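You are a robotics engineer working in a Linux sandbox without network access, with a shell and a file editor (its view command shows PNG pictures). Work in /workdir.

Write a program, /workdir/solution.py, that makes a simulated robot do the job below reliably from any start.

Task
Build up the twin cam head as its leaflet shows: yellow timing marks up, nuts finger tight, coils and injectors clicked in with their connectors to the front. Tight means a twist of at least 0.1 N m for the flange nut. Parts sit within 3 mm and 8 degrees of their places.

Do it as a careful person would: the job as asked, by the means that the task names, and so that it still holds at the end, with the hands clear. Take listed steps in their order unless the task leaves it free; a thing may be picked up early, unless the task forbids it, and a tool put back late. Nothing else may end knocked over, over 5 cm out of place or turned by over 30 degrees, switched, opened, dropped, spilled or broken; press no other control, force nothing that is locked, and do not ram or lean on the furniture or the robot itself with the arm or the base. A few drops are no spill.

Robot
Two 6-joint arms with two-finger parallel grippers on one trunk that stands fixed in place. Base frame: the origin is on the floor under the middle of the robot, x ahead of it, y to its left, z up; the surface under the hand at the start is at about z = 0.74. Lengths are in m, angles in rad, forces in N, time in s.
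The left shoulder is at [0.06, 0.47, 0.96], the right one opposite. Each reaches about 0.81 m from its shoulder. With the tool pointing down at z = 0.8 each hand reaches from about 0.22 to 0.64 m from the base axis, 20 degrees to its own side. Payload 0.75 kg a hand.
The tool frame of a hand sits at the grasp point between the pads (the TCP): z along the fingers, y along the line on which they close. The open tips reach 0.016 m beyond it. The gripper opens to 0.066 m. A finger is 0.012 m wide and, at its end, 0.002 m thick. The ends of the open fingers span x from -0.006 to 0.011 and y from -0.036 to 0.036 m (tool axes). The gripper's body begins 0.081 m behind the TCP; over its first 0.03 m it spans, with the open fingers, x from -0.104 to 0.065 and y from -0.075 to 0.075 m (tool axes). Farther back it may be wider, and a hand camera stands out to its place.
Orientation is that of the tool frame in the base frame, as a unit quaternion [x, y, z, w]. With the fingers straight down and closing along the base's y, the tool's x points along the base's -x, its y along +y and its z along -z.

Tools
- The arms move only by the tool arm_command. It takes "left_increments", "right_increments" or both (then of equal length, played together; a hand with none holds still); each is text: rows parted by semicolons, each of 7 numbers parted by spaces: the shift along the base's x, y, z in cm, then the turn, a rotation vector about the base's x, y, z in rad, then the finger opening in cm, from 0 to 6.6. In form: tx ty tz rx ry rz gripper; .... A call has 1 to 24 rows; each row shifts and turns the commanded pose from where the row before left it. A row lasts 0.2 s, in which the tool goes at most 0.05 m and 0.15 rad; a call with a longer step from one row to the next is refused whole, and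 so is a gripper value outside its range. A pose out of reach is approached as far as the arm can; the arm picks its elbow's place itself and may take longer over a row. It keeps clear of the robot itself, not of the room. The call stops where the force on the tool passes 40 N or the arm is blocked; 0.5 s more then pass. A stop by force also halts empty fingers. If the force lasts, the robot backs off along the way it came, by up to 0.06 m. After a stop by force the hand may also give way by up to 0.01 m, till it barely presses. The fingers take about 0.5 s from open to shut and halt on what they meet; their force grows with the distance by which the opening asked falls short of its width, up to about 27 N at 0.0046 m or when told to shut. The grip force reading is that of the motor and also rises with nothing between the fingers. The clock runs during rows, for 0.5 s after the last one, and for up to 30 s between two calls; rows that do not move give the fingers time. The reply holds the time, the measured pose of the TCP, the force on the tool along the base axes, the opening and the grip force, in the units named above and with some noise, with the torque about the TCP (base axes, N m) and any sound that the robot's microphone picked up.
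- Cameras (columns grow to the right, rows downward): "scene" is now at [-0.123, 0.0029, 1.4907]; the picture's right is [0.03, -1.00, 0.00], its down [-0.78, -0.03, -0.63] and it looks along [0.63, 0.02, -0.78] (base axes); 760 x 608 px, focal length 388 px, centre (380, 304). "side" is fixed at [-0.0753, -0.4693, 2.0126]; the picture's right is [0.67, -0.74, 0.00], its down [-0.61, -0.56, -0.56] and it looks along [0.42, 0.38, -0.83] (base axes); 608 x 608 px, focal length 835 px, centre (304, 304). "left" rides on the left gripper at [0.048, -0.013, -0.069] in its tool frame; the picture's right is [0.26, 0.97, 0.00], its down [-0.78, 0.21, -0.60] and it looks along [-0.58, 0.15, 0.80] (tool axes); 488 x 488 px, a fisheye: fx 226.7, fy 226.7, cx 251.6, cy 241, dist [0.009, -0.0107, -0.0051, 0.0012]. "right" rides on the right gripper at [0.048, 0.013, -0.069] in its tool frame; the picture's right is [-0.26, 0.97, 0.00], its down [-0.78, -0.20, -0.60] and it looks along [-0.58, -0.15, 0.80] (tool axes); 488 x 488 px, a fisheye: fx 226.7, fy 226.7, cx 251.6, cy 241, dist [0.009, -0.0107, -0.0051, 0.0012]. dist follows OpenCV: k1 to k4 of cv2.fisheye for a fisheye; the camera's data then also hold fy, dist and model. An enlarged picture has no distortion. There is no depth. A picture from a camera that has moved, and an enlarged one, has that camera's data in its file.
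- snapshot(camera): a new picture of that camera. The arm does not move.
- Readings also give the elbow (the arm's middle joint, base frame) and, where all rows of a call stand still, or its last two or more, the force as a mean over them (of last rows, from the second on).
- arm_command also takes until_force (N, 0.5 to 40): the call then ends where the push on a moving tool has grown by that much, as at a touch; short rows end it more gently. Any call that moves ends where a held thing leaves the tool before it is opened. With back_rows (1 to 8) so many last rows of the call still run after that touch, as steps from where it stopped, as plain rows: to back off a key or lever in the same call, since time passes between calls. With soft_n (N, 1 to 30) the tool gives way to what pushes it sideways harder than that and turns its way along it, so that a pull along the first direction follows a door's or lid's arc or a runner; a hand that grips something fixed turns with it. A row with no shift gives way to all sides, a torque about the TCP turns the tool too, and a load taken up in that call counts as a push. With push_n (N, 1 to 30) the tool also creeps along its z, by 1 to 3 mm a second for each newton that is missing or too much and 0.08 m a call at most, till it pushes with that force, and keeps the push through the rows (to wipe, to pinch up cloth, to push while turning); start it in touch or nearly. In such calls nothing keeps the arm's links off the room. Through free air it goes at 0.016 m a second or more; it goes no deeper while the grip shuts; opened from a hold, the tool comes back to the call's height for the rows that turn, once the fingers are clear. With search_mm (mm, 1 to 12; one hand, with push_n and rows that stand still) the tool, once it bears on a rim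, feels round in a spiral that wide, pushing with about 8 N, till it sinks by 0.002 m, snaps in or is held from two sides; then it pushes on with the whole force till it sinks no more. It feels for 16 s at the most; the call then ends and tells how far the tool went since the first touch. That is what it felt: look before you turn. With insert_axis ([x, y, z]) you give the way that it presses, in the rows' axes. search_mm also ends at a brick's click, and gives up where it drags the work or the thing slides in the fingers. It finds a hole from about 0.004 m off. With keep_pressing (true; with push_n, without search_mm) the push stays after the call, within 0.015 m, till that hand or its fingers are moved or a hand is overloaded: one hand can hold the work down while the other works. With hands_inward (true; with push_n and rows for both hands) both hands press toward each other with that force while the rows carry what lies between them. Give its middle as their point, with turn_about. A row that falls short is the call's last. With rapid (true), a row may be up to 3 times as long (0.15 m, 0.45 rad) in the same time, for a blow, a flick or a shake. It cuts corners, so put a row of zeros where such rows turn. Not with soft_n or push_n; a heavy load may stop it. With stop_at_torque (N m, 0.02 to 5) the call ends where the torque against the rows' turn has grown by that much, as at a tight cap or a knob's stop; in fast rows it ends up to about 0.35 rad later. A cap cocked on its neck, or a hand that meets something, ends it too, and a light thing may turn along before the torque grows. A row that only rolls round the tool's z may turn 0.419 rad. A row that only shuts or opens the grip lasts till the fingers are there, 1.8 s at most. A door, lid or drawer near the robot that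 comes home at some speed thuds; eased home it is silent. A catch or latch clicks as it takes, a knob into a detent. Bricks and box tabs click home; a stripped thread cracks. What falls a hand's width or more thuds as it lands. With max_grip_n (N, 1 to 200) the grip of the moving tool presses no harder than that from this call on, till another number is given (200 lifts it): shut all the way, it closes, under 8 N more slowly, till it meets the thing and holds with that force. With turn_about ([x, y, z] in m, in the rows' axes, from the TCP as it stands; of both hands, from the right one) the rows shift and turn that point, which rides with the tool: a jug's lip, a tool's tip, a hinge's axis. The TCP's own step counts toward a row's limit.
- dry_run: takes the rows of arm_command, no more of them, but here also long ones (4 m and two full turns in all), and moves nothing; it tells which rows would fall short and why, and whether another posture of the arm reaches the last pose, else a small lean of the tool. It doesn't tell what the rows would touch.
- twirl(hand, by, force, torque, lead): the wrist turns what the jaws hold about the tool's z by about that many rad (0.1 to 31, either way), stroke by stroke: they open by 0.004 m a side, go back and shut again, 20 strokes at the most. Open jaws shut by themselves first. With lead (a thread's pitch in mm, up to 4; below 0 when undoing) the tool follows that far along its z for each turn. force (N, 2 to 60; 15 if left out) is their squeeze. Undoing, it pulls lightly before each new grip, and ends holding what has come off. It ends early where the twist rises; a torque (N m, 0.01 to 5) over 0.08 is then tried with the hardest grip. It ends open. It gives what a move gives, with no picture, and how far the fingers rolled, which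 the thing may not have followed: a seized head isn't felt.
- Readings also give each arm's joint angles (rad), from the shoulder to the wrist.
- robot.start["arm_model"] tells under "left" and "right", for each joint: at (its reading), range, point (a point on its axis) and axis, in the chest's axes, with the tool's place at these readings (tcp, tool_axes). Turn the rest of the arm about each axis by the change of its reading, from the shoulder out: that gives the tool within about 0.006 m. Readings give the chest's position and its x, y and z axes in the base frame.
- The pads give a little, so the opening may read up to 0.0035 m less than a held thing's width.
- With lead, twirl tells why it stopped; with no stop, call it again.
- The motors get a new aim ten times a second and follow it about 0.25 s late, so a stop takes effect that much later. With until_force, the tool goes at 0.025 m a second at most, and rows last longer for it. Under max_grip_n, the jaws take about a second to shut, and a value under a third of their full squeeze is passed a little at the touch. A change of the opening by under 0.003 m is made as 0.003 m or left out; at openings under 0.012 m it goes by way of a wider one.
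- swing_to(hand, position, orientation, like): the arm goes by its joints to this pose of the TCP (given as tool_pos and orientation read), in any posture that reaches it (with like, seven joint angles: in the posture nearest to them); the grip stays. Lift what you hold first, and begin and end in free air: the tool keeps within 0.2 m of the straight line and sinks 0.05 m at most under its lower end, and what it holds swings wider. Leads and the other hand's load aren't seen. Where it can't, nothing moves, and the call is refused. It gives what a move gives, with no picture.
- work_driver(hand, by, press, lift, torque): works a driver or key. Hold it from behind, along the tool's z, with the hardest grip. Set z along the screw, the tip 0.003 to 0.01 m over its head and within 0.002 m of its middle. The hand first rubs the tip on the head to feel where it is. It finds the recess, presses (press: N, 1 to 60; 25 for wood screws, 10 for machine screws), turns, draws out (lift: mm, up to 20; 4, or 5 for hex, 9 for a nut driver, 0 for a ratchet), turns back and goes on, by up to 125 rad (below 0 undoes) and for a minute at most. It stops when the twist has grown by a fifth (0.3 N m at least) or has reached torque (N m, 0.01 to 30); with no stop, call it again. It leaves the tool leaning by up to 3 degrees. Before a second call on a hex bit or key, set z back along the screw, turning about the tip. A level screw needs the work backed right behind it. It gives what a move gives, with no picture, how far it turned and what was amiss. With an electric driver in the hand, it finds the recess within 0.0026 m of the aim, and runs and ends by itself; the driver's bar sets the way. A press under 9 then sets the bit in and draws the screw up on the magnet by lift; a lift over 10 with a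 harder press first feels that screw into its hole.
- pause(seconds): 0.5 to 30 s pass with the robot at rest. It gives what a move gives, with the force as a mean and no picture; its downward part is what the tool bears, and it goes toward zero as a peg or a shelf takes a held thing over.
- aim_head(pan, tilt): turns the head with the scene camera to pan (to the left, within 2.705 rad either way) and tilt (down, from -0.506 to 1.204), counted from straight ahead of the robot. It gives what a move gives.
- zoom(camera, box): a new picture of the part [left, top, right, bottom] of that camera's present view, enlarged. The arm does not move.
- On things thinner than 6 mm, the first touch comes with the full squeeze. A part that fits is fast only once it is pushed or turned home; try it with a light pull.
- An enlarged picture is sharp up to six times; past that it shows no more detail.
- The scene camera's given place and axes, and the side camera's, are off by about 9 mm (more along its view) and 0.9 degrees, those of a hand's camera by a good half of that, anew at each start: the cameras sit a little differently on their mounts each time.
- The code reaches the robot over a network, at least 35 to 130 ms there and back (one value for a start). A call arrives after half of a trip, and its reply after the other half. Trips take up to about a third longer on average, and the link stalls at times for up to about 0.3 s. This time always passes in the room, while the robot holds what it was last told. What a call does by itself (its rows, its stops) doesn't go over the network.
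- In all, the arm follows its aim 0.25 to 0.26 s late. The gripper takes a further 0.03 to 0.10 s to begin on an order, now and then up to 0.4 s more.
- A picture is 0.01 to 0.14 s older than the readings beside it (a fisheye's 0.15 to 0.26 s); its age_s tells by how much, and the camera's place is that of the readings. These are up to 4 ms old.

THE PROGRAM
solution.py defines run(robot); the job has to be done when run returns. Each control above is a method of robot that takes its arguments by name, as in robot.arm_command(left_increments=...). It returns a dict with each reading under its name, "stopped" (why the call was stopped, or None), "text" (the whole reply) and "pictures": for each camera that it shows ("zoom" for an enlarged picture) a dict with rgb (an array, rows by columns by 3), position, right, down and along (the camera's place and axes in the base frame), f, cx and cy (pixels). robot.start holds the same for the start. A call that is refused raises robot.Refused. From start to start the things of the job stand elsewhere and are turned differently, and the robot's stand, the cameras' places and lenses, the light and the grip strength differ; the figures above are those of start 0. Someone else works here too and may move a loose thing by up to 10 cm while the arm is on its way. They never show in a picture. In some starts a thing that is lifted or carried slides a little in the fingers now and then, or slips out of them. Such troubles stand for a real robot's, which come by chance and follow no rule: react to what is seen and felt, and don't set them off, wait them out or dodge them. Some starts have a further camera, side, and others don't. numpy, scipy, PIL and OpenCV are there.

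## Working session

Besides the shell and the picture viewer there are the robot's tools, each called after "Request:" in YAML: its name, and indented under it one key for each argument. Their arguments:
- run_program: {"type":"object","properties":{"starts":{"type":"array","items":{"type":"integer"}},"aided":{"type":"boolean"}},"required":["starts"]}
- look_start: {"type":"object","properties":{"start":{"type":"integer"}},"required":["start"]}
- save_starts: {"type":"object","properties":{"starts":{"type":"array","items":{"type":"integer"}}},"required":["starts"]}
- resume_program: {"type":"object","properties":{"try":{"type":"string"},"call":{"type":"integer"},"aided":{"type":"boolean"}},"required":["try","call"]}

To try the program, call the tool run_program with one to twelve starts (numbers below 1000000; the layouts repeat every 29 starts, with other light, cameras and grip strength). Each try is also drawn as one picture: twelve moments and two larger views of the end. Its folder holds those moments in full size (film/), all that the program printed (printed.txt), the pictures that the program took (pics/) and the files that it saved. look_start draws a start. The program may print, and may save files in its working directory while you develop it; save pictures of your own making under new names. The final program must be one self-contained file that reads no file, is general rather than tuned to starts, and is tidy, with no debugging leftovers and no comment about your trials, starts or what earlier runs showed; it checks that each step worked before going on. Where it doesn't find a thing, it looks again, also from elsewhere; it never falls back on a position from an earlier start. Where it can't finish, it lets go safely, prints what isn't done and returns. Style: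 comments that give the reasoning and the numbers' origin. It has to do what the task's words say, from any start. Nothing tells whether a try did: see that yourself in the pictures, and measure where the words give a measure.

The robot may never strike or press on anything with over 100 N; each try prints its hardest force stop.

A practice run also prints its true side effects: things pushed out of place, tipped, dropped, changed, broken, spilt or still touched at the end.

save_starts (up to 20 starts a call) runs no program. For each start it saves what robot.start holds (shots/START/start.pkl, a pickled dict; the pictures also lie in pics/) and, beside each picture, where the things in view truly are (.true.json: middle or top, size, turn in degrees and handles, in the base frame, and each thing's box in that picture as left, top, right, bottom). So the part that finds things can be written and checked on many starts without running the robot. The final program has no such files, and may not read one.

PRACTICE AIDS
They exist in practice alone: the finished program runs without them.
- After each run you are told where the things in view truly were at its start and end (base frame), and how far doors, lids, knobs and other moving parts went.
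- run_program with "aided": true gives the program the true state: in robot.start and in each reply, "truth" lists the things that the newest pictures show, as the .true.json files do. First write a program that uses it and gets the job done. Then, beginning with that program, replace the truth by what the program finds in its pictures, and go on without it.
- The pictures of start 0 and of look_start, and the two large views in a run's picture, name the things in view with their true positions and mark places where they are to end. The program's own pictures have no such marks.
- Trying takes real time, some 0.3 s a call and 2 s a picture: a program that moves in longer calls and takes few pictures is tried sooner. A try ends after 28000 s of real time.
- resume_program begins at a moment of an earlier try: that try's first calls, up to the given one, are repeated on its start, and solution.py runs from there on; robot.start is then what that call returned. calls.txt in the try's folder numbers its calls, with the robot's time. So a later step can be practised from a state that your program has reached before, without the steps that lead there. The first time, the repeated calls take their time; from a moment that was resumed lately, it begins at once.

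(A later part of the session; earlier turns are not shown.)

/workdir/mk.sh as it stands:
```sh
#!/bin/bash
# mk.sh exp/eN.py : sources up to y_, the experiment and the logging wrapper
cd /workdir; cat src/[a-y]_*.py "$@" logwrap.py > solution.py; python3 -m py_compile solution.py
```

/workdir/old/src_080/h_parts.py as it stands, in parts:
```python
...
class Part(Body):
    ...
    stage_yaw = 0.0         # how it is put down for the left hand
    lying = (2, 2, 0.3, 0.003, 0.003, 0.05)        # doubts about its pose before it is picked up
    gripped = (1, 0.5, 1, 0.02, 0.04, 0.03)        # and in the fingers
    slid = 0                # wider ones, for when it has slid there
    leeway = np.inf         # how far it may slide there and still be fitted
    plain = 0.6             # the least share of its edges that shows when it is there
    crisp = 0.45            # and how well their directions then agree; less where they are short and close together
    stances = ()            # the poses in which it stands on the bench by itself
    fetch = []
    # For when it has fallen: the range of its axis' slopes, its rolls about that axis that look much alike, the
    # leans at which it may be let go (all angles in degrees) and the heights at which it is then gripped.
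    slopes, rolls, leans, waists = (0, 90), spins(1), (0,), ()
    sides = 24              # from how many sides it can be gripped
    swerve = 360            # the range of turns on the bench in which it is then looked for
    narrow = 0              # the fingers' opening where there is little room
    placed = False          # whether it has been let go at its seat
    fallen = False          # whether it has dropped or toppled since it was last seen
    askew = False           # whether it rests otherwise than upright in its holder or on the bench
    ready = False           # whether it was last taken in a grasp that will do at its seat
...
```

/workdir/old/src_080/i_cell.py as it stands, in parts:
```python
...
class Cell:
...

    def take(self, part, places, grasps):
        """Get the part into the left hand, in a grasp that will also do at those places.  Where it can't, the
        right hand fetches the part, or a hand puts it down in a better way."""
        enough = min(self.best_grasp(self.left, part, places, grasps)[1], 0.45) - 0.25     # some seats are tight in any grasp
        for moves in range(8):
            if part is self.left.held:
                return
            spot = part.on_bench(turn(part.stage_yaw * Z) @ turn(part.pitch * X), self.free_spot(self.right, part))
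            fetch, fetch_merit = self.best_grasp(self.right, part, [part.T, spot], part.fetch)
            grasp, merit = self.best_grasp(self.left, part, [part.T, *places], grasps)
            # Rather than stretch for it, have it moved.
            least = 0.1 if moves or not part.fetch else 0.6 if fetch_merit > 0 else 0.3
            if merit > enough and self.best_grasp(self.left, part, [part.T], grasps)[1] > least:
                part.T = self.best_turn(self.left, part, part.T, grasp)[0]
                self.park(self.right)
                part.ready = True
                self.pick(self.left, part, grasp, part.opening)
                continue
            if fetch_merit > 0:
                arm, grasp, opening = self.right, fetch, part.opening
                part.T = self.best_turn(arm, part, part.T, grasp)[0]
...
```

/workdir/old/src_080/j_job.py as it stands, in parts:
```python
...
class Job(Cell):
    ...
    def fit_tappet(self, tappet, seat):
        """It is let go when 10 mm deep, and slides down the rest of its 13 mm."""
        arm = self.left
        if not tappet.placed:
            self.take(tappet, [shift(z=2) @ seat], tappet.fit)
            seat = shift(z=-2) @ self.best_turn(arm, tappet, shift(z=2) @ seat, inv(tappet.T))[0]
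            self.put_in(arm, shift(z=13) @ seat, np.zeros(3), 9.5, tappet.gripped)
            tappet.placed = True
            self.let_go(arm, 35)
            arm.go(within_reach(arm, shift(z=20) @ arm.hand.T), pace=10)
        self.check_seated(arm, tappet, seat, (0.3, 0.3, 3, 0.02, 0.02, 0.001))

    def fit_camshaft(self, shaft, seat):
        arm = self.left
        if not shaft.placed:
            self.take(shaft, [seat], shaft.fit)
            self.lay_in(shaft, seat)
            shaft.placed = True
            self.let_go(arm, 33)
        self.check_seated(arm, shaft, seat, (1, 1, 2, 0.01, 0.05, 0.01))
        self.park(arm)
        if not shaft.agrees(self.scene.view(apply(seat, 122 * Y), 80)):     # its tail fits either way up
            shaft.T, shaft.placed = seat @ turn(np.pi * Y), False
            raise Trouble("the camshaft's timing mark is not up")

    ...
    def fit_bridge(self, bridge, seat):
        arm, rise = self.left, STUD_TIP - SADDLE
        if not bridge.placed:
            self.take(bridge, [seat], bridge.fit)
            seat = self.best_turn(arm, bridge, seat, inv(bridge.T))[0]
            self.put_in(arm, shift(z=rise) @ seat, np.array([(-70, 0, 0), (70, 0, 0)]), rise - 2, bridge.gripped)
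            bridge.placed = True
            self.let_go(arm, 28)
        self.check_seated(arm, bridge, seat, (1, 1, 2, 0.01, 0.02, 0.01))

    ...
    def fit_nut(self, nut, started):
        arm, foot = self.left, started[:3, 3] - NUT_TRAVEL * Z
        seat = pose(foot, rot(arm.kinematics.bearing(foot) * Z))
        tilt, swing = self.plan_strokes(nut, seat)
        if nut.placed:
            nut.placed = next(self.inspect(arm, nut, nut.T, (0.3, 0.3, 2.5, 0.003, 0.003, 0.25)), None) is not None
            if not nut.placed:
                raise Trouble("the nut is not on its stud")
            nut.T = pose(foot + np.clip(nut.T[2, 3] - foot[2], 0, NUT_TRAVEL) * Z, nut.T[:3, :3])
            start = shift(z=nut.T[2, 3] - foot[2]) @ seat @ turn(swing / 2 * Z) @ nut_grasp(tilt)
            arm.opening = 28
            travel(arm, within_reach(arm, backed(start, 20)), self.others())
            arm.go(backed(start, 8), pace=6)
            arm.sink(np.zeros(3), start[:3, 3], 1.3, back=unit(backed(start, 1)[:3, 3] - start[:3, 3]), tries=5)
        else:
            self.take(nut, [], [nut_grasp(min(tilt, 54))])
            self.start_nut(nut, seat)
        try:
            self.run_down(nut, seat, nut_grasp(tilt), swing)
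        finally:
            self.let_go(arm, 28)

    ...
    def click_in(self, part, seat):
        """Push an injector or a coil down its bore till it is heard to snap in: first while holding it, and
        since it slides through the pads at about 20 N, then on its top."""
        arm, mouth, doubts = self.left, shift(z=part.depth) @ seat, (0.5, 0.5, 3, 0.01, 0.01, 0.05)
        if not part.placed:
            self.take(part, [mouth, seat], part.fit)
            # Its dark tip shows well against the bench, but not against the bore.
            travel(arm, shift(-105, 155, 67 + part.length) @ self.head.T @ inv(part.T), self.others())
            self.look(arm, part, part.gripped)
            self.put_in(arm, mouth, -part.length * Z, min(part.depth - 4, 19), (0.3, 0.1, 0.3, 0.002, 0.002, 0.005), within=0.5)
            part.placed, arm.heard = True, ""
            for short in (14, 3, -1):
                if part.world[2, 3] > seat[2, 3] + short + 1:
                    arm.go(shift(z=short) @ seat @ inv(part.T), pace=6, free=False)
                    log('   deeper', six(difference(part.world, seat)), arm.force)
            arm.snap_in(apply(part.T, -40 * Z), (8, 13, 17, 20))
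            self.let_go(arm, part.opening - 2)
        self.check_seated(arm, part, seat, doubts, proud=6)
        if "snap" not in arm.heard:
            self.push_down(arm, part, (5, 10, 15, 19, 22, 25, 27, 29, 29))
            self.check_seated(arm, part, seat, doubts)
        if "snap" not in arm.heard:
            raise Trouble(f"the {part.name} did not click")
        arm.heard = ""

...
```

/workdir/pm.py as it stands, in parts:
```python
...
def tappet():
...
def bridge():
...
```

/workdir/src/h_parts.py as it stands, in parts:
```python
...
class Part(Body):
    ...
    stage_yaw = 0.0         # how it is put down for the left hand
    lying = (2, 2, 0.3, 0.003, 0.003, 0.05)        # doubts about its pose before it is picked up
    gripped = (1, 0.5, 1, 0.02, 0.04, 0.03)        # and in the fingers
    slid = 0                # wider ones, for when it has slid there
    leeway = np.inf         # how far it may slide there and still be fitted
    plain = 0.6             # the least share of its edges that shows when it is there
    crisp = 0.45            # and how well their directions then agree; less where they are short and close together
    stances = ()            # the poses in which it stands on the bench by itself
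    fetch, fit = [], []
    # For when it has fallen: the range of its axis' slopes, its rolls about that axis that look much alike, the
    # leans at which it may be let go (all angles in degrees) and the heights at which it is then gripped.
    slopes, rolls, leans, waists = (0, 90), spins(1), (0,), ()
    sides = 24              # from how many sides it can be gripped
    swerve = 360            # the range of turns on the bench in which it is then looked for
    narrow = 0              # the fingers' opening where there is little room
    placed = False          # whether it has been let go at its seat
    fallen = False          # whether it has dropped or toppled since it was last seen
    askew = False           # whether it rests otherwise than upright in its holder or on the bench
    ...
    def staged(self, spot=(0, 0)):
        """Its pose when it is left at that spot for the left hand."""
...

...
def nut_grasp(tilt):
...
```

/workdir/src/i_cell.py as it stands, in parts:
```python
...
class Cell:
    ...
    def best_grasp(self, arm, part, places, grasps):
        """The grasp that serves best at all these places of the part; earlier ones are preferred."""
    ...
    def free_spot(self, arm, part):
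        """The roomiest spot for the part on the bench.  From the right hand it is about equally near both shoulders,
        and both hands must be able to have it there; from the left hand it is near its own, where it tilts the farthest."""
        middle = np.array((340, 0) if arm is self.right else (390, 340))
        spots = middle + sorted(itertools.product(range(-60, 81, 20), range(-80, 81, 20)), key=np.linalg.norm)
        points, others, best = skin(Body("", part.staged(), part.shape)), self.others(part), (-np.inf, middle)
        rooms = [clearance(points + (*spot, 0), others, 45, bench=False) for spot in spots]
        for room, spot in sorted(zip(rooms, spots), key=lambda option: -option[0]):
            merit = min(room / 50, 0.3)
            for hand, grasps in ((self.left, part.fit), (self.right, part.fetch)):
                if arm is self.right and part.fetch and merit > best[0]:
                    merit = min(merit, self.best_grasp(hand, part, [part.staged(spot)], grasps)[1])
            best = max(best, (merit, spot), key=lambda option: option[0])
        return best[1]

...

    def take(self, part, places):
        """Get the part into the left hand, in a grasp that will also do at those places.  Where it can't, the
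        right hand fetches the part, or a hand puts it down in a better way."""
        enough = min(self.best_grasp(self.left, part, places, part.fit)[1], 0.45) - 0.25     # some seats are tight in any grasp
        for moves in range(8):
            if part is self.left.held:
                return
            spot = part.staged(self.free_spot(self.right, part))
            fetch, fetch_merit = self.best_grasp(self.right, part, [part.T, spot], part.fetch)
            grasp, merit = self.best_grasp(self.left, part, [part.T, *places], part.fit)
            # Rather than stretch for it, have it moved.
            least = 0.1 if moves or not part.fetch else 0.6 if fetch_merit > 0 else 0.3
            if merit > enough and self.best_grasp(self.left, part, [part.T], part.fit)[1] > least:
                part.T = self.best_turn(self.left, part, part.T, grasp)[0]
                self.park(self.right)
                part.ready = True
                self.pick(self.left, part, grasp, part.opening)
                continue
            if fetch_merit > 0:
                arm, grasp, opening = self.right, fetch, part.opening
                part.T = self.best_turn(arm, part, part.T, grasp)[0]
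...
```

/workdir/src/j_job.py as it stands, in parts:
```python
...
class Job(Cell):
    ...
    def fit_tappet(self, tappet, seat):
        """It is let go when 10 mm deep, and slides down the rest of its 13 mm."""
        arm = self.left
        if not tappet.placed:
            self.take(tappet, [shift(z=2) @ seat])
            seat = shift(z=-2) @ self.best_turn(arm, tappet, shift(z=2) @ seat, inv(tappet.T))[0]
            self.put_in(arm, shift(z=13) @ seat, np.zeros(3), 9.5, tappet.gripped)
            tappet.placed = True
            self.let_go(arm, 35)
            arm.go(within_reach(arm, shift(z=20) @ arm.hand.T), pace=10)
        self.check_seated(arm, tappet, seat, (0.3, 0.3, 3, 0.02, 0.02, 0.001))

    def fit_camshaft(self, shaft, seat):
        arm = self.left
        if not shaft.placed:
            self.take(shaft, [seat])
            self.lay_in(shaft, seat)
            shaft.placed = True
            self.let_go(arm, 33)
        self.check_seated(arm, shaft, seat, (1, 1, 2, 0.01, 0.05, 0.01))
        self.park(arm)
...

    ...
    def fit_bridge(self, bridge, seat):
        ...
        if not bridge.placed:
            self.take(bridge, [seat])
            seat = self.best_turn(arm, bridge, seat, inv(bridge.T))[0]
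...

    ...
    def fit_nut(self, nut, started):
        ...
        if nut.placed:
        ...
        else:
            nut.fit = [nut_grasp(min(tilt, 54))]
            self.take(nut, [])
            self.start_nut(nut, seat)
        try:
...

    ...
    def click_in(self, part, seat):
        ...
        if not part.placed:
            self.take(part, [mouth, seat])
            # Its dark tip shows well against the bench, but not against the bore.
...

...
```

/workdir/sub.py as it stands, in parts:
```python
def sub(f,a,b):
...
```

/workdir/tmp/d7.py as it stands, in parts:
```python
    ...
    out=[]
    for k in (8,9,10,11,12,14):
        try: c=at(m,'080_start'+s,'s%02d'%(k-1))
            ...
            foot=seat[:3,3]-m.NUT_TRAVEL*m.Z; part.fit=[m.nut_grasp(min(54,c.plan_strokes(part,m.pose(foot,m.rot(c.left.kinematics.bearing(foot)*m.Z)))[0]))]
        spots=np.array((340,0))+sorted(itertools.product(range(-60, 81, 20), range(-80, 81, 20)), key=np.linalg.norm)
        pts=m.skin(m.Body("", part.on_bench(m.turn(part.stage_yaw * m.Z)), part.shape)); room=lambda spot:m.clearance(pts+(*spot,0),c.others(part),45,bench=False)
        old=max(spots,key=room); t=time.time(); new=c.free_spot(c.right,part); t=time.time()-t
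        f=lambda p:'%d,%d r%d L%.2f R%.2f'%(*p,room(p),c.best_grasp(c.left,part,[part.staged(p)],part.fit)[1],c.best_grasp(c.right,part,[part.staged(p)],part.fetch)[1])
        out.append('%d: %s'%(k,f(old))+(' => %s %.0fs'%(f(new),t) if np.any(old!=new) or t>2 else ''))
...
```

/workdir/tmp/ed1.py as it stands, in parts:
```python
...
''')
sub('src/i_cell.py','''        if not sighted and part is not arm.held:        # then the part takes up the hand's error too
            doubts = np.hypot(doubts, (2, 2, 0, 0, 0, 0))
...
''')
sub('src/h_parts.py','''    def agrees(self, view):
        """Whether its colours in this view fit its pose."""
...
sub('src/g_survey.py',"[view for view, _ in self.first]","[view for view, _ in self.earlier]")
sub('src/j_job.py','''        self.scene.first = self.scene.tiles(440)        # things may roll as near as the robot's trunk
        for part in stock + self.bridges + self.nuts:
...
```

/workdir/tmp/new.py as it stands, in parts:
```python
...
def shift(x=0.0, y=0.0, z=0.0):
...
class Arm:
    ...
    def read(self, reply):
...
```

```bash
cd /workdir && python3 - <<'E'
from sub import *
f='src/i_cell.py'
sub(f,"def take(self, part, places):","def take(self, part, places, grasps):")
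sub(f,"self.best_grasp(self.left, part, places, part.fit)[1], 0.45) - 0.25     # some seats are tight in any grasp\n","""self.best_grasp(self.left, part, places, grasps)[1], 0.45) - 0.25     # some seats are tight in any grasp
        part.apt = [grasp for grasp in grasps if self.best_grasp(self.left, part, places, [grasp])[1] > enough + 0.15]
""")
sub(f,"[part.T, *places], part.fit)","[part.T, *places], grasps)")
sub(f,"part, [part.T], part.fit)[1] > least","part, [part.T], grasps)[1] > least")
sub(f,'''            for hand, grasps in ((self.left, part.fit), (self.right, part.fetch)):''','''            for hand, grasps, margin in ((self.left, part.apt, 0.1), (self.right, part.fetch, 0)):''')
sub(f,"[part.staged(spot)], grasps)[1])","[part.staged(spot)], grasps)[1] - margin)")
f='src/h_parts.py'
sub(f,"    fetch, fit = [], []\n","    fetch = []\n    apt = []                # the grasps that will do at its seat\n")
f='src/j_job.py'
sub(f,"self.take(tappet, [shift(z=2) @ seat])","self.take(tappet, [shift(z=2) @ seat], tappet.fit)")
sub(f,"self.take(shaft, [seat])","self.take(shaft, [seat], shaft.fit)"); sub(f,"self.take(bridge, [seat])","self.take(bridge, [seat], bridge.fit)"); sub(f,"[mouth, seat])","[mouth, seat], part.fit)")
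sub(f,"            nut.fit = [nut_grasp(min(tilt, 54))]\n            self.take(nut, [])\n","            self.take(nut, [], [nut_grasp(min(tilt, 54))])\n")
s=open('tmp/d7.py').read()
s=s.replace("        spots=np","        pl=[seat]*(k<12); en=min(c.best_grasp(c.left,part,pl,part.fit)[1],0.45)-0.25; part.apt=[g for g in part.fit if c.best_grasp(c.left,part,pl,[g])[1]>en+0.15]\n        spots=np").replace("[part.staged(p)],part.fit","[part.staged(p)]+pl,part.fit").replace("(8,9,10,11,12,14)","(8,9,10,11,12)")
open('tmp/d7.py','w').write(s)
E
diff old/src_080/j_job.py src/j_job.py; cat src/[a-y]_*.py exp/base.py exp/full.py logwrap.py > tmp/new.py
(OMP_NUM_THREADS=1 python3 tmp/d7.py 74 78 79 80 > tmp/o1.txt 2>&1 &  OMP_NUM_THREADS=1 python3 tmp/d7.py 82 84 85 86 > tmp/o2.txt 2>&1; wait); cat tmp/o1.txt tmp/o2.txt
```

```text
74 8: 320,0 r45 L0.58 R0.34 | 9: 300,0 r45 L-0.05 R-0.31 => 320,-80 r37 L0.58 R0.34 1s | 10: 280,0 r45 L-0.25 R0.85 => 320,-80 r33 L0.44 R0.85 2s
78 8: 320,0 r45 L0.58 R0.34 | 9: 320,0 r45 L0.57 R0.34 | 10: 340,0 r45 L0.61 R0.84 | 11: 340,0 r45 L0.95 R0.84 | 12: 340,0 r45 L0.61 R0.95
79 8: 340,0 r45 L0.90 R0.85 | 9: 340,0 r45 L0.90 R0.85 | 10: 340,0 r45 L0.56 R0.84 | 11: 340,0 r45 L0.95 R0.84 | 12: 340,0 r45 L0.70 R0.95
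80 8: 280,20 r31 L-0.75 R-1.00 => 420,80 r21 L0.90 R0.81 1s | 9: 280,20 r31 L-0.75 R-1.00 => 420,80 r21 L0.90 R0.81 1s | 10: 340,0 r45 L0.61 R0.84 | 11: 340,0 r45 L0.95 R0.84 | 12: 340,0 r45 L0.62 R0.95
82 8: 280,0 r45 L-0.74 R-1.00 => 320,-40 r27 L0.58 R0.34 1s | 9: 280,0 r45 L-0.75 R-1.00 => 320,-40 r27 L0.48 R0.34 1s | 10: 340,0 r45 L0.47 R0.84 | 11: 340,0 r45 L0.94 R0.84 | 12: 340,0 r45 L0.70 R0.95
84 8: 280,0 r45 L-0.74 R-1.00 => 320,80 r40 L0.57 R0.35 1s | 9: 280,0 r45 L-0.74 R-1.00 => 320,80 r40 L0.57 R0.35 1s | 10: 340,0 r45 L0.63 R0.84 | 11: 340,0 r45 L0.95 R0.84 | 12: 340,0 r45 L0.57 R0.95
85 8: 340,0 r45 L0.90 R0.85 | 9: 340,0 r45 L0.89 R0.85 | 10: 340,0 r45 L0.53 R0.84 | 11: 340,0 r45 L0.94 R0.84 | 12: 340,0 r45 L0.58 R0.95
86 8: 340,0 r45 L0.90 R0.85 | 9: 340,0 r45 L0.90 R0.85 | 10: 340,0 r45 L0.51 R0.84 | 11: 340,0 r45 L0.94 R0.84 | 12: 340,0 r45 L0.57 R0.95
```

```bash
cd /workdir && for s in 78 80; do grep -B9 -A1 "fingers do not get" runs/080_start$s/log.txt | grep -v "guess\|seam" | cut -c1-170; done; python3 - <<'E'
import cv2,glob,numpy as np
ims=[]
for r in ['079_start%d'%s for s in (52,56,71,72,73,75,134,77)]+['080_start%d'%s for s in (78,79,80,81,82,84,85,86)]:
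    im=cv2.resize(cv2.imread(glob.glob('/workdir/runs/%s/v*_end.jpg'%r)[0]),(475,380),interpolation=cv2.INTER_AREA); cv2.putText(im,r,(5,20),0,0.6,(0,0,255),2); ims.append(im)
cv2.imwrite('/workdir/tmp/a.jpg',np.vstack([np.hstack(ims[i:i+4]) for i in range(0,16,4)]))
E
```

```text
   poised [-0.08  0.04  2.56]
   down [ 0.06 -0.25 -1.51] 1.2
  ENTER True [-0.14 -0.1  -1.51  0.02 -0.61  0.01] call 674
   sighted left 0 0.75 found 222 surprise 2 [-0.11  0.23 -0.24 -0.31 -0.15 -0.08] 
  [v061]  look nut marks 0.72 part 0.68 0.68 [ 0.07 -0.02  0.03 -0.04  0.09 -0.04] hand [-0.   -0.13 -0.08  0.12  0.02 -0.02]
  ON? [ 0.1  -0.11  0.55  0.16 -0.62  0.23]
  stroke 23 w 12.2 h 7.4 t 1120.7 back [ 1.71  0.81 -1.94]
TROUBLE the fingers do not get to the nut 
===== fit_nut [ 70. -95. 136.] attempt 2 t 1131.1 call 685
--
  stroke 45 w 12.1 h 1.8 t 1338.9 back [ 0.98  0.71 -0.28]
  stroke 45 w 12.2 h 1.6 t 1345.2 back [0.02 1.91 0.81]
  stroke 45 w 12.2 h 1.3 t 1352.5 back [-0.25 -0.18  0.18]
   sighted left 0 0.70 found 294 surprise 0 [ 0.22 -0.08 -0.15  0.03 -0.01  0.05] 
  [v067]  look nut marks 0.67 part 0.76 0.69 [ 0.27 -0.24  0.38 -0.    0.03 -0.63] hand [-0.05 -0.08  0.04 -0.01 -0.05 -0.02]
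   height 1.42 seen 1.72 yaw -60 0 
  stroke 45 w 12.1 h 1.2 t 1360.5 back [1.24 0.27 0.55]
  stroke 45 w 12.2 h 1.0 t 1366.5 back [-0.22 -2.47  0.65]
TROUBLE the fingers do not get to the nut 
===== fit_nut [ 70. -95. 136.] attempt 3 t 1376.9 call 795
  stroke 45 w 12.3 h 1.4 t 1437.4 back [ 1.05 -0.09 -0.66]
   sighted left 0 0.66 found 215 surprise 1 [ 0.05  0.3   0.15 -0.1   0.03 -0.03] 
  [v073]  look nut marks 0.62 part 0.82 0.69 [ 0.41 -0.19  0.32  0.01  0.01 -0.6 ] hand [-0.11 -0.1   0.17 -0.05 -0.07 -0.07]
   height 1.44 seen 1.74 yaw -58 0 
  stroke 45 w 12.0 h 1.2 t 1445.0 back [-0.46  0.14  0.04]
  stroke 45 w 12.3 h 1.0 t 1451.0 back [-0.28 -0.57 -1.09]
  stroke 45 w 12.3 h 0.8 t 1457.0 back [0.6  0.28 0.08]
  stroke 45 w 12.0 h 0.6 t 1463.0 back [1.54 0.71 1.35]
TROUBLE the fingers do not get to the nut 
===== fit_nut [ 70. -95. 136.] attempt 1 t 1473.4 call 854
```

View /workdir/tmp/a.jpg

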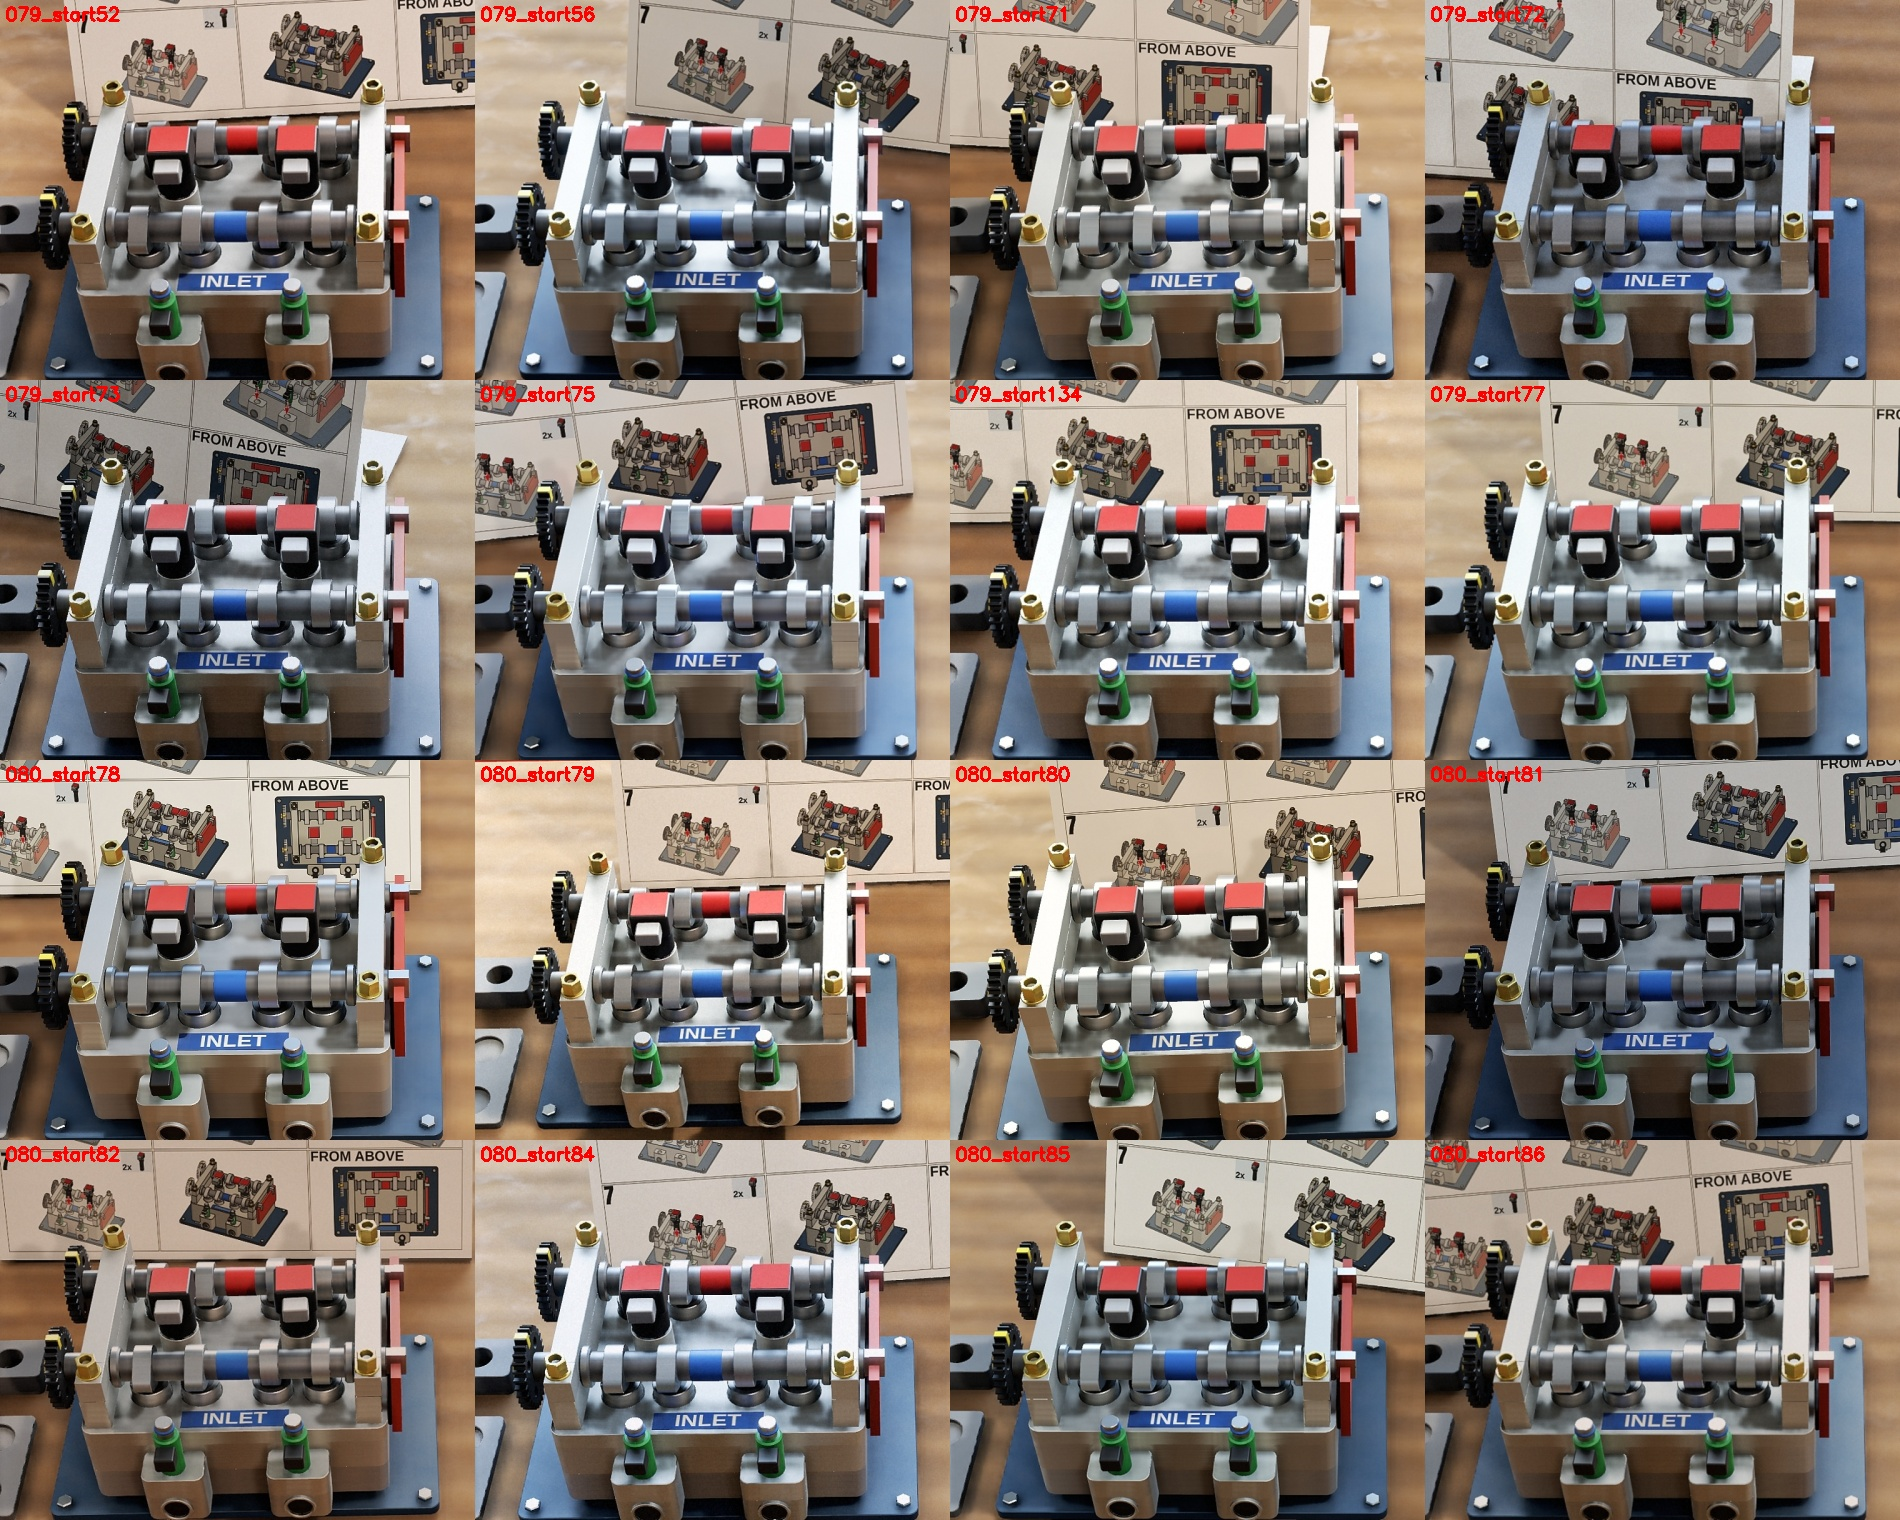

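```bash
cd /workdir && rm -rf runs/080_*/pics; printf 'def experiment(robot):\n    c=Job(robot); c.survey(); c.calibrate(); whole(c,8,10)\n' > exp/cams.py && ./mk.sh exp/base.py exp/cams.py
```

```text
(no output)
```

Request:
run_program:
  starts: [74,80,82,83,84]
  aided: true

```text
start 74: the program ran to its end; ended at 353 s after 212 calls; force stops 0; side effects: none; picture: runs/081_start74/film.png
truly, at the start (base frame, m): bucket tappet middle [0.525, 0.325, 0.755], turned -90.0 degrees; bucket tappet middle [0.525, 0.377, 0.755], turned -90.0 degrees; bucket tappet middle [0.525, 0.429, 0.755], turned -90.0 degrees; bucket tappet middle [0.525, 0.481, 0.755], turned -90.0 degrees; bucket tappet middle [0.581, 0.325, 0.755], turned -90.0 degrees; bucket tappet middle [0.581, 0.377, 0.755], turned -90.0 degrees; bucket tappet middle [0.581, 0.429, 0.755], turned -90.0 degrees; bucket tappet middle [0.581, 0.481, 0.755], turned -90.0 degrees; blue banded camshaft middle [0.619, -0.18, 0.773], turned -90.0 degrees; red banded camshaft middle [0.683, -0.18, 0.773], turned -90.0 degrees; bearing bridge middle [0.463, -0.081, 0.749], turned 1.0 degrees; bearing bridge middle [0.421, -0.073, 0.749], turned 2.0 degrees; flange nut middle [0.47, -0.26, 0.746], turned -61.0 degrees; flange nut middle [0.545, -0.331, 0.746], turned -72.0 degrees; flange nut middle [0.565, -0.265, 0.746], turned -104.0 degrees; flange nut middle [0.474, -0.31, 0.746], turned -111.0 degrees
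truly, at the end (base frame, m): bucket tappet middle [0.525, 0.325, 0.755], turned -90.0 degrees; bucket tappet middle [0.525, 0.377, 0.755], turned -90.0 degrees; bucket tappet middle [0.525, 0.429, 0.755], turned -90.0 degrees; bucket tappet middle [0.525, 0.481, 0.755], turned -90.0 degrees; bucket tappet middle [0.581, 0.325, 0.755], turned -90.0 degrees; bucket tappet middle [0.581, 0.377, 0.755], turned -90.0 degrees; bucket tappet middle [0.581, 0.429, 0.755], turned -90.0 degrees; bucket tappet middle [0.581, 0.481, 0.755], turned -90.0 degrees; blue banded camshaft middle [0.55, 0.131, 0.85], turned -90.0 degrees; red banded camshaft middle [0.64, 0.13, 0.85], turned -90.0 degrees; bearing bridge middle [0.463, -0.081, 0.749], turned 1.0 degrees; bearing bridge middle [0.595, 0.03, 0.859], turned 90.0 degrees; flange nut middle [0.47, -0.26, 0.746], turned -61.0 degrees; flange nut middle [0.545, -0.331, 0.746], turned -72.0 degrees; flange nut middle [0.565, -0.265, 0.746], turned -104.0 degrees; flange nut middle [0.474, -0.31, 0.746], turned -111.0 degrees
ALL DONE []

start 80: the program ran to its end; ended at 642 s after 378 calls; force stops 0; side effects: none; picture: runs/081_start80/film.png
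truly, at the start (base frame, m): bucket tappet middle [0.525, 0.325, 0.755], turned -90.0 degrees; bucket tappet middle [0.525, 0.377, 0.755], turned -90.0 degrees; bucket tappet middle [0.525, 0.429, 0.755], turned -90.0 degrees; bucket tappet middle [0.525, 0.481, 0.755], turned -90.0 degrees; bucket tappet middle [0.581, 0.325, 0.755], turned -90.0 degrees; bucket tappet middle [0.581, 0.377, 0.755], turned -90.0 degrees; bucket tappet middle [0.581, 0.429, 0.755], turned -90.0 degrees; bucket tappet middle [0.581, 0.481, 0.755], turned -90.0 degrees; blue banded camshaft middle [0.619, -0.18, 0.773], turned -90.0 degrees; red banded camshaft middle [0.683, -0.18, 0.773], turned -90.0 degrees; bearing bridge middle [0.469, -0.133, 0.749], turned -3.0 degrees; bearing bridge middle [0.38, -0.051, 0.749], turned 29.0 degrees; flange nut middle [0.514, -0.173, 0.746], turned -67.0 degrees; flange nut middle [0.47, -0.335, 0.746], turned -55.0 degrees; flange nut middle [0.528, -0.244, 0.746], turned -85.0 degrees; flange nut middle [0.6, -0.338, 0.746], turned -79.0 degrees
truly, at the end (base frame, m): bucket tappet middle [0.525, 0.325, 0.755], turned -90.0 degrees; bucket tappet middle [0.525, 0.377, 0.755], turned -90.0 degrees; bucket tappet middle [0.525, 0.429, 0.755], turned -90.0 degrees; bucket tappet middle [0.525, 0.481, 0.755], turned -90.0 degrees; bucket tappet middle [0.581, 0.325, 0.755], turned -90.0 degrees; bucket tappet middle [0.581, 0.377, 0.755], turned -90.0 degrees; bucket tappet middle [0.581, 0.429, 0.755], turned -90.0 degrees; bucket tappet middle [0.581, 0.481, 0.755], turned -90.0 degrees; blue banded camshaft middle [0.55, 0.13, 0.85], turned -90.0 degrees; red banded camshaft middle [0.64, 0.131, 0.85], turned -90.0 degrees; bearing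 bridge middle [0.469, -0.133, 0.749], turned -3.0 degrees; bearing bridge middle [0.595, 0.03, 0.859], turned 90.0 degrees; flange nut middle [0.514, -0.173, 0.746], turned -67.0 degrees; flange nut middle [0.47, -0.335, 0.746], turned -55.0 degrees; flange nut middle [0.528, -0.244, 0.746], turned -85.0 degrees; flange nut middle [0.6, -0.338, 0.746], turned -79.0 degrees
ALL DONE []

start 82: the program ran to its end; ended at 381 s after 208 calls; force stops 0; side effects: none; picture: runs/081_start82/film.png
truly, at the start (base frame, m): bucket tappet middle [0.525, 0.325, 0.755], turned -90.0 degrees; bucket tappet middle [0.525, 0.377, 0.755], turned -90.0 degrees; bucket tappet middle [0.525, 0.429, 0.755], turned -90.0 degrees; bucket tappet middle [0.525, 0.481, 0.755], turned -90.0 degrees; bucket tappet middle [0.581, 0.325, 0.755], turned -90.0 degrees; bucket tappet middle [0.581, 0.377, 0.755], turned -90.0 degrees; bucket tappet middle [0.581, 0.429, 0.755], turned -90.0 degrees; bucket tappet middle [0.581, 0.481, 0.755], turned -90.0 degrees; blue banded camshaft middle [0.619, -0.18, 0.773], turned -90.0 degrees; red banded camshaft middle [0.683, -0.18, 0.773], turned -90.0 degrees; bearing bridge middle [0.557, -0.145, 0.749], turned 1.0 degrees; bearing bridge middle [0.39, -0.044, 0.749], turned 15.0 degrees; flange nut middle [0.502, -0.195, 0.746], turned -87.0 degrees; flange nut middle [0.599, -0.346, 0.746], turned -119.0 degrees; flange nut middle [0.467, -0.256, 0.746], turned -106.0 degrees; flange nut middle [0.444, -0.331, 0.746], turned -72.0 degrees
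truly, at the end (base frame, m): bucket tappet middle [0.525, 0.325, 0.755], turned -90.0 degrees; bucket tappet middle [0.525, 0.377, 0.755], turned -90.0 degrees; bucket tappet middle [0.525, 0.429, 0.755], turned -90.0 degrees; bucket tappet middle [0.525, 0.481, 0.755], turned -90.0 degrees; bucket tappet middle [0.581, 0.325, 0.755], turned -90.0 degrees; bucket tappet middle [0.581, 0.377, 0.755], turned -90.0 degrees; bucket tappet middle [0.581, 0.429, 0.755], turned -90.0 degrees; bucket tappet middle [0.581, 0.481, 0.755], turned -90.0 degrees; blue banded camshaft middle [0.55, 0.131, 0.85], turned -90.0 degrees; red banded camshaft middle [0.64, 0.129, 0.85], turned -90.0 degrees; bearing bridge middle [0.557, -0.145, 0.749], turned 1.0 degrees; bearing bridge middle [0.595, 0.03, 0.859], turned 90.0 degrees; flange nut middle [0.502, -0.195, 0.746], turned -87.0 degrees; flange nut middle [0.599, -0.346, 0.746], turned -119.0 degrees; flange nut middle [0.467, -0.256, 0.746], turned -106.0 degrees; flange nut middle [0.444, -0.331, 0.746], turned -72.0 degrees
ALL DONE []

start 83: the program ran to its end; ended at 952 s after 463 calls; force stops 0; side effects: none; picture: runs/081_start83/film.png
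truly, at the start (base frame, m): bucket tappet middle [0.525, 0.325, 0.755], turned -90.0 degrees; bucket tappet middle [0.525, 0.377, 0.755], turned -90.0 degrees; bucket tappet middle [0.525, 0.429, 0.755], turned -90.0 degrees; bucket tappet middle [0.525, 0.481, 0.755], turned -90.0 degrees; bucket tappet middle [0.581, 0.325, 0.755], turned -90.0 degrees; bucket tappet middle [0.581, 0.377, 0.755], turned -90.0 degrees; bucket tappet middle [0.581, 0.429, 0.755], turned -90.0 degrees; bucket tappet middle [0.581, 0.481, 0.755], turned -90.0 degrees; blue banded camshaft middle [0.619, -0.18, 0.773], turned -90.0 degrees; red banded camshaft middle [0.683, -0.18, 0.773], turned -90.0 degrees; bearing bridge middle [0.559, -0.132, 0.749], turned 2.0 degrees; bearing bridge middle [0.382, -0.013, 0.749], turned -30.0 degrees; flange nut middle [0.468, -0.13, 0.746], turned -107.0 degrees; flange nut middle [0.428, -0.185, 0.746], turned -74.0 degrees; flange nut middle [0.552, -0.268, 0.746], turned -102.0 degrees; flange nut middle [0.488, -0.184, 0.746], turned -122.0 degrees
truly, at the end (base frame, m): bucket tappet middle [0.525, 0.325, 0.755], turned -90.0 degrees; bucket tappet middle [0.525, 0.377, 0.755], turned -90.0 degrees; bucket tappet middle [0.525, 0.429, 0.755], turned -90.0 degrees; bucket tappet middle [0.525, 0.481, 0.755], turned -90.0 degrees; bucket tappet middle [0.581, 0.325, 0.755], turned -90.0 degrees; bucket tappet middle [0.581, 0.377, 0.755], turned -90.0 degrees; bucket tappet middle [0.581, 0.429, 0.755], turned -90.0 degrees; bucket tappet middle [0.581, 0.481, 0.755], turned -90.0 degrees; blue banded camshaft middle [0.55, 0.13, 0.85], turned -90.0 degrees; red banded camshaft middle [0.309, 0.094, 0.761], turned -69.0 degrees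; bearing bridge middle [0.559, -0.132, 0.749], turned 2.0 degrees; bearing bridge middle [0.382, -0.013, 0.749], turned -30.0 degrees; flange nut middle [0.468, -0.13, 0.746], turned -107.0 degrees; flange nut middle [0.428, -0.185, 0.746], turned -74.0 degrees; flange nut middle [0.552, -0.268, 0.746], turned -102.0 degrees; flange nut middle [0.488, -0.184, 0.746], turned -122.0 degrees
FAILED 9 the camshaft could not be fitted
NOT DONE [9]

start 84: the program ran to its end; ended at 439 s after 246 calls; force stops 0; side effects: none; picture: runs/081_start84/film.png
truly, at the start (base frame, m): bucket tappet middle [0.525, 0.325, 0.755], turned -90.0 degrees; bucket tappet middle [0.525, 0.377, 0.755], turned -90.0 degrees; bucket tappet middle [0.525, 0.429, 0.755], turned -90.0 degrees; bucket tappet middle [0.525, 0.481, 0.755], turned -90.0 degrees; bucket tappet middle [0.581, 0.325, 0.755], turned -90.0 degrees; bucket tappet middle [0.581, 0.377, 0.755], turned -90.0 degrees; bucket tappet middle [0.581, 0.429, 0.755], turned -90.0 degrees; bucket tappet middle [0.581, 0.481, 0.755], turned -90.0 degrees; blue banded camshaft middle [0.619, -0.18, 0.773], turned -90.0 degrees; red banded camshaft middle [0.683, -0.18, 0.773], turned -90.0 degrees; bearing bridge middle [0.558, -0.133, 0.749], turned 4.0 degrees; bearing bridge middle [0.395, 0.003, 0.749], turned -22.0 degrees; flange nut middle [0.456, -0.133, 0.746], turned -119.0 degrees; flange nut middle [0.498, -0.196, 0.746], turned -66.0 degrees; flange nut middle [0.468, -0.285, 0.746], turned -98.0 degrees; flange nut middle [0.56, -0.319, 0.746], turned -102.0 degrees
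truly, at the end (base frame, m): bucket tappet middle [0.525, 0.325, 0.755], turned -90.0 degrees; bucket tappet middle [0.525, 0.377, 0.755], turned -90.0 degrees; bucket tappet middle [0.525, 0.429, 0.755], turned -90.0 degrees; bucket tappet middle [0.525, 0.481, 0.755], turned -90.0 degrees; bucket tappet middle [0.581, 0.325, 0.755], turned -90.0 degrees; bucket tappet middle [0.581, 0.377, 0.755], turned -90.0 degrees; bucket tappet middle [0.581, 0.429, 0.755], turned -90.0 degrees; bucket tappet middle [0.581, 0.481, 0.755], turned -90.0 degrees; blue banded camshaft middle [0.55, 0.13, 0.85], turned -90.0 degrees; red banded camshaft middle [0.64, 0.131, 0.85], turned -90.0 degrees; bearing bridge middle [0.558, -0.133, 0.749], turned 4.0 degrees; bearing bridge middle [0.594, 0.031, 0.859], turned 90.0 degrees; flange nut middle [0.456, -0.133, 0.746], turned -119.0 degrees; flange nut middle [0.498, -0.196, 0.746], turned -66.0 degrees; flange nut middle [0.468, -0.285, 0.746], turned -98.0 degrees; flange nut middle [0.56, -0.319, 0.746], turned -102.0 degrees
ALL DONE []
```

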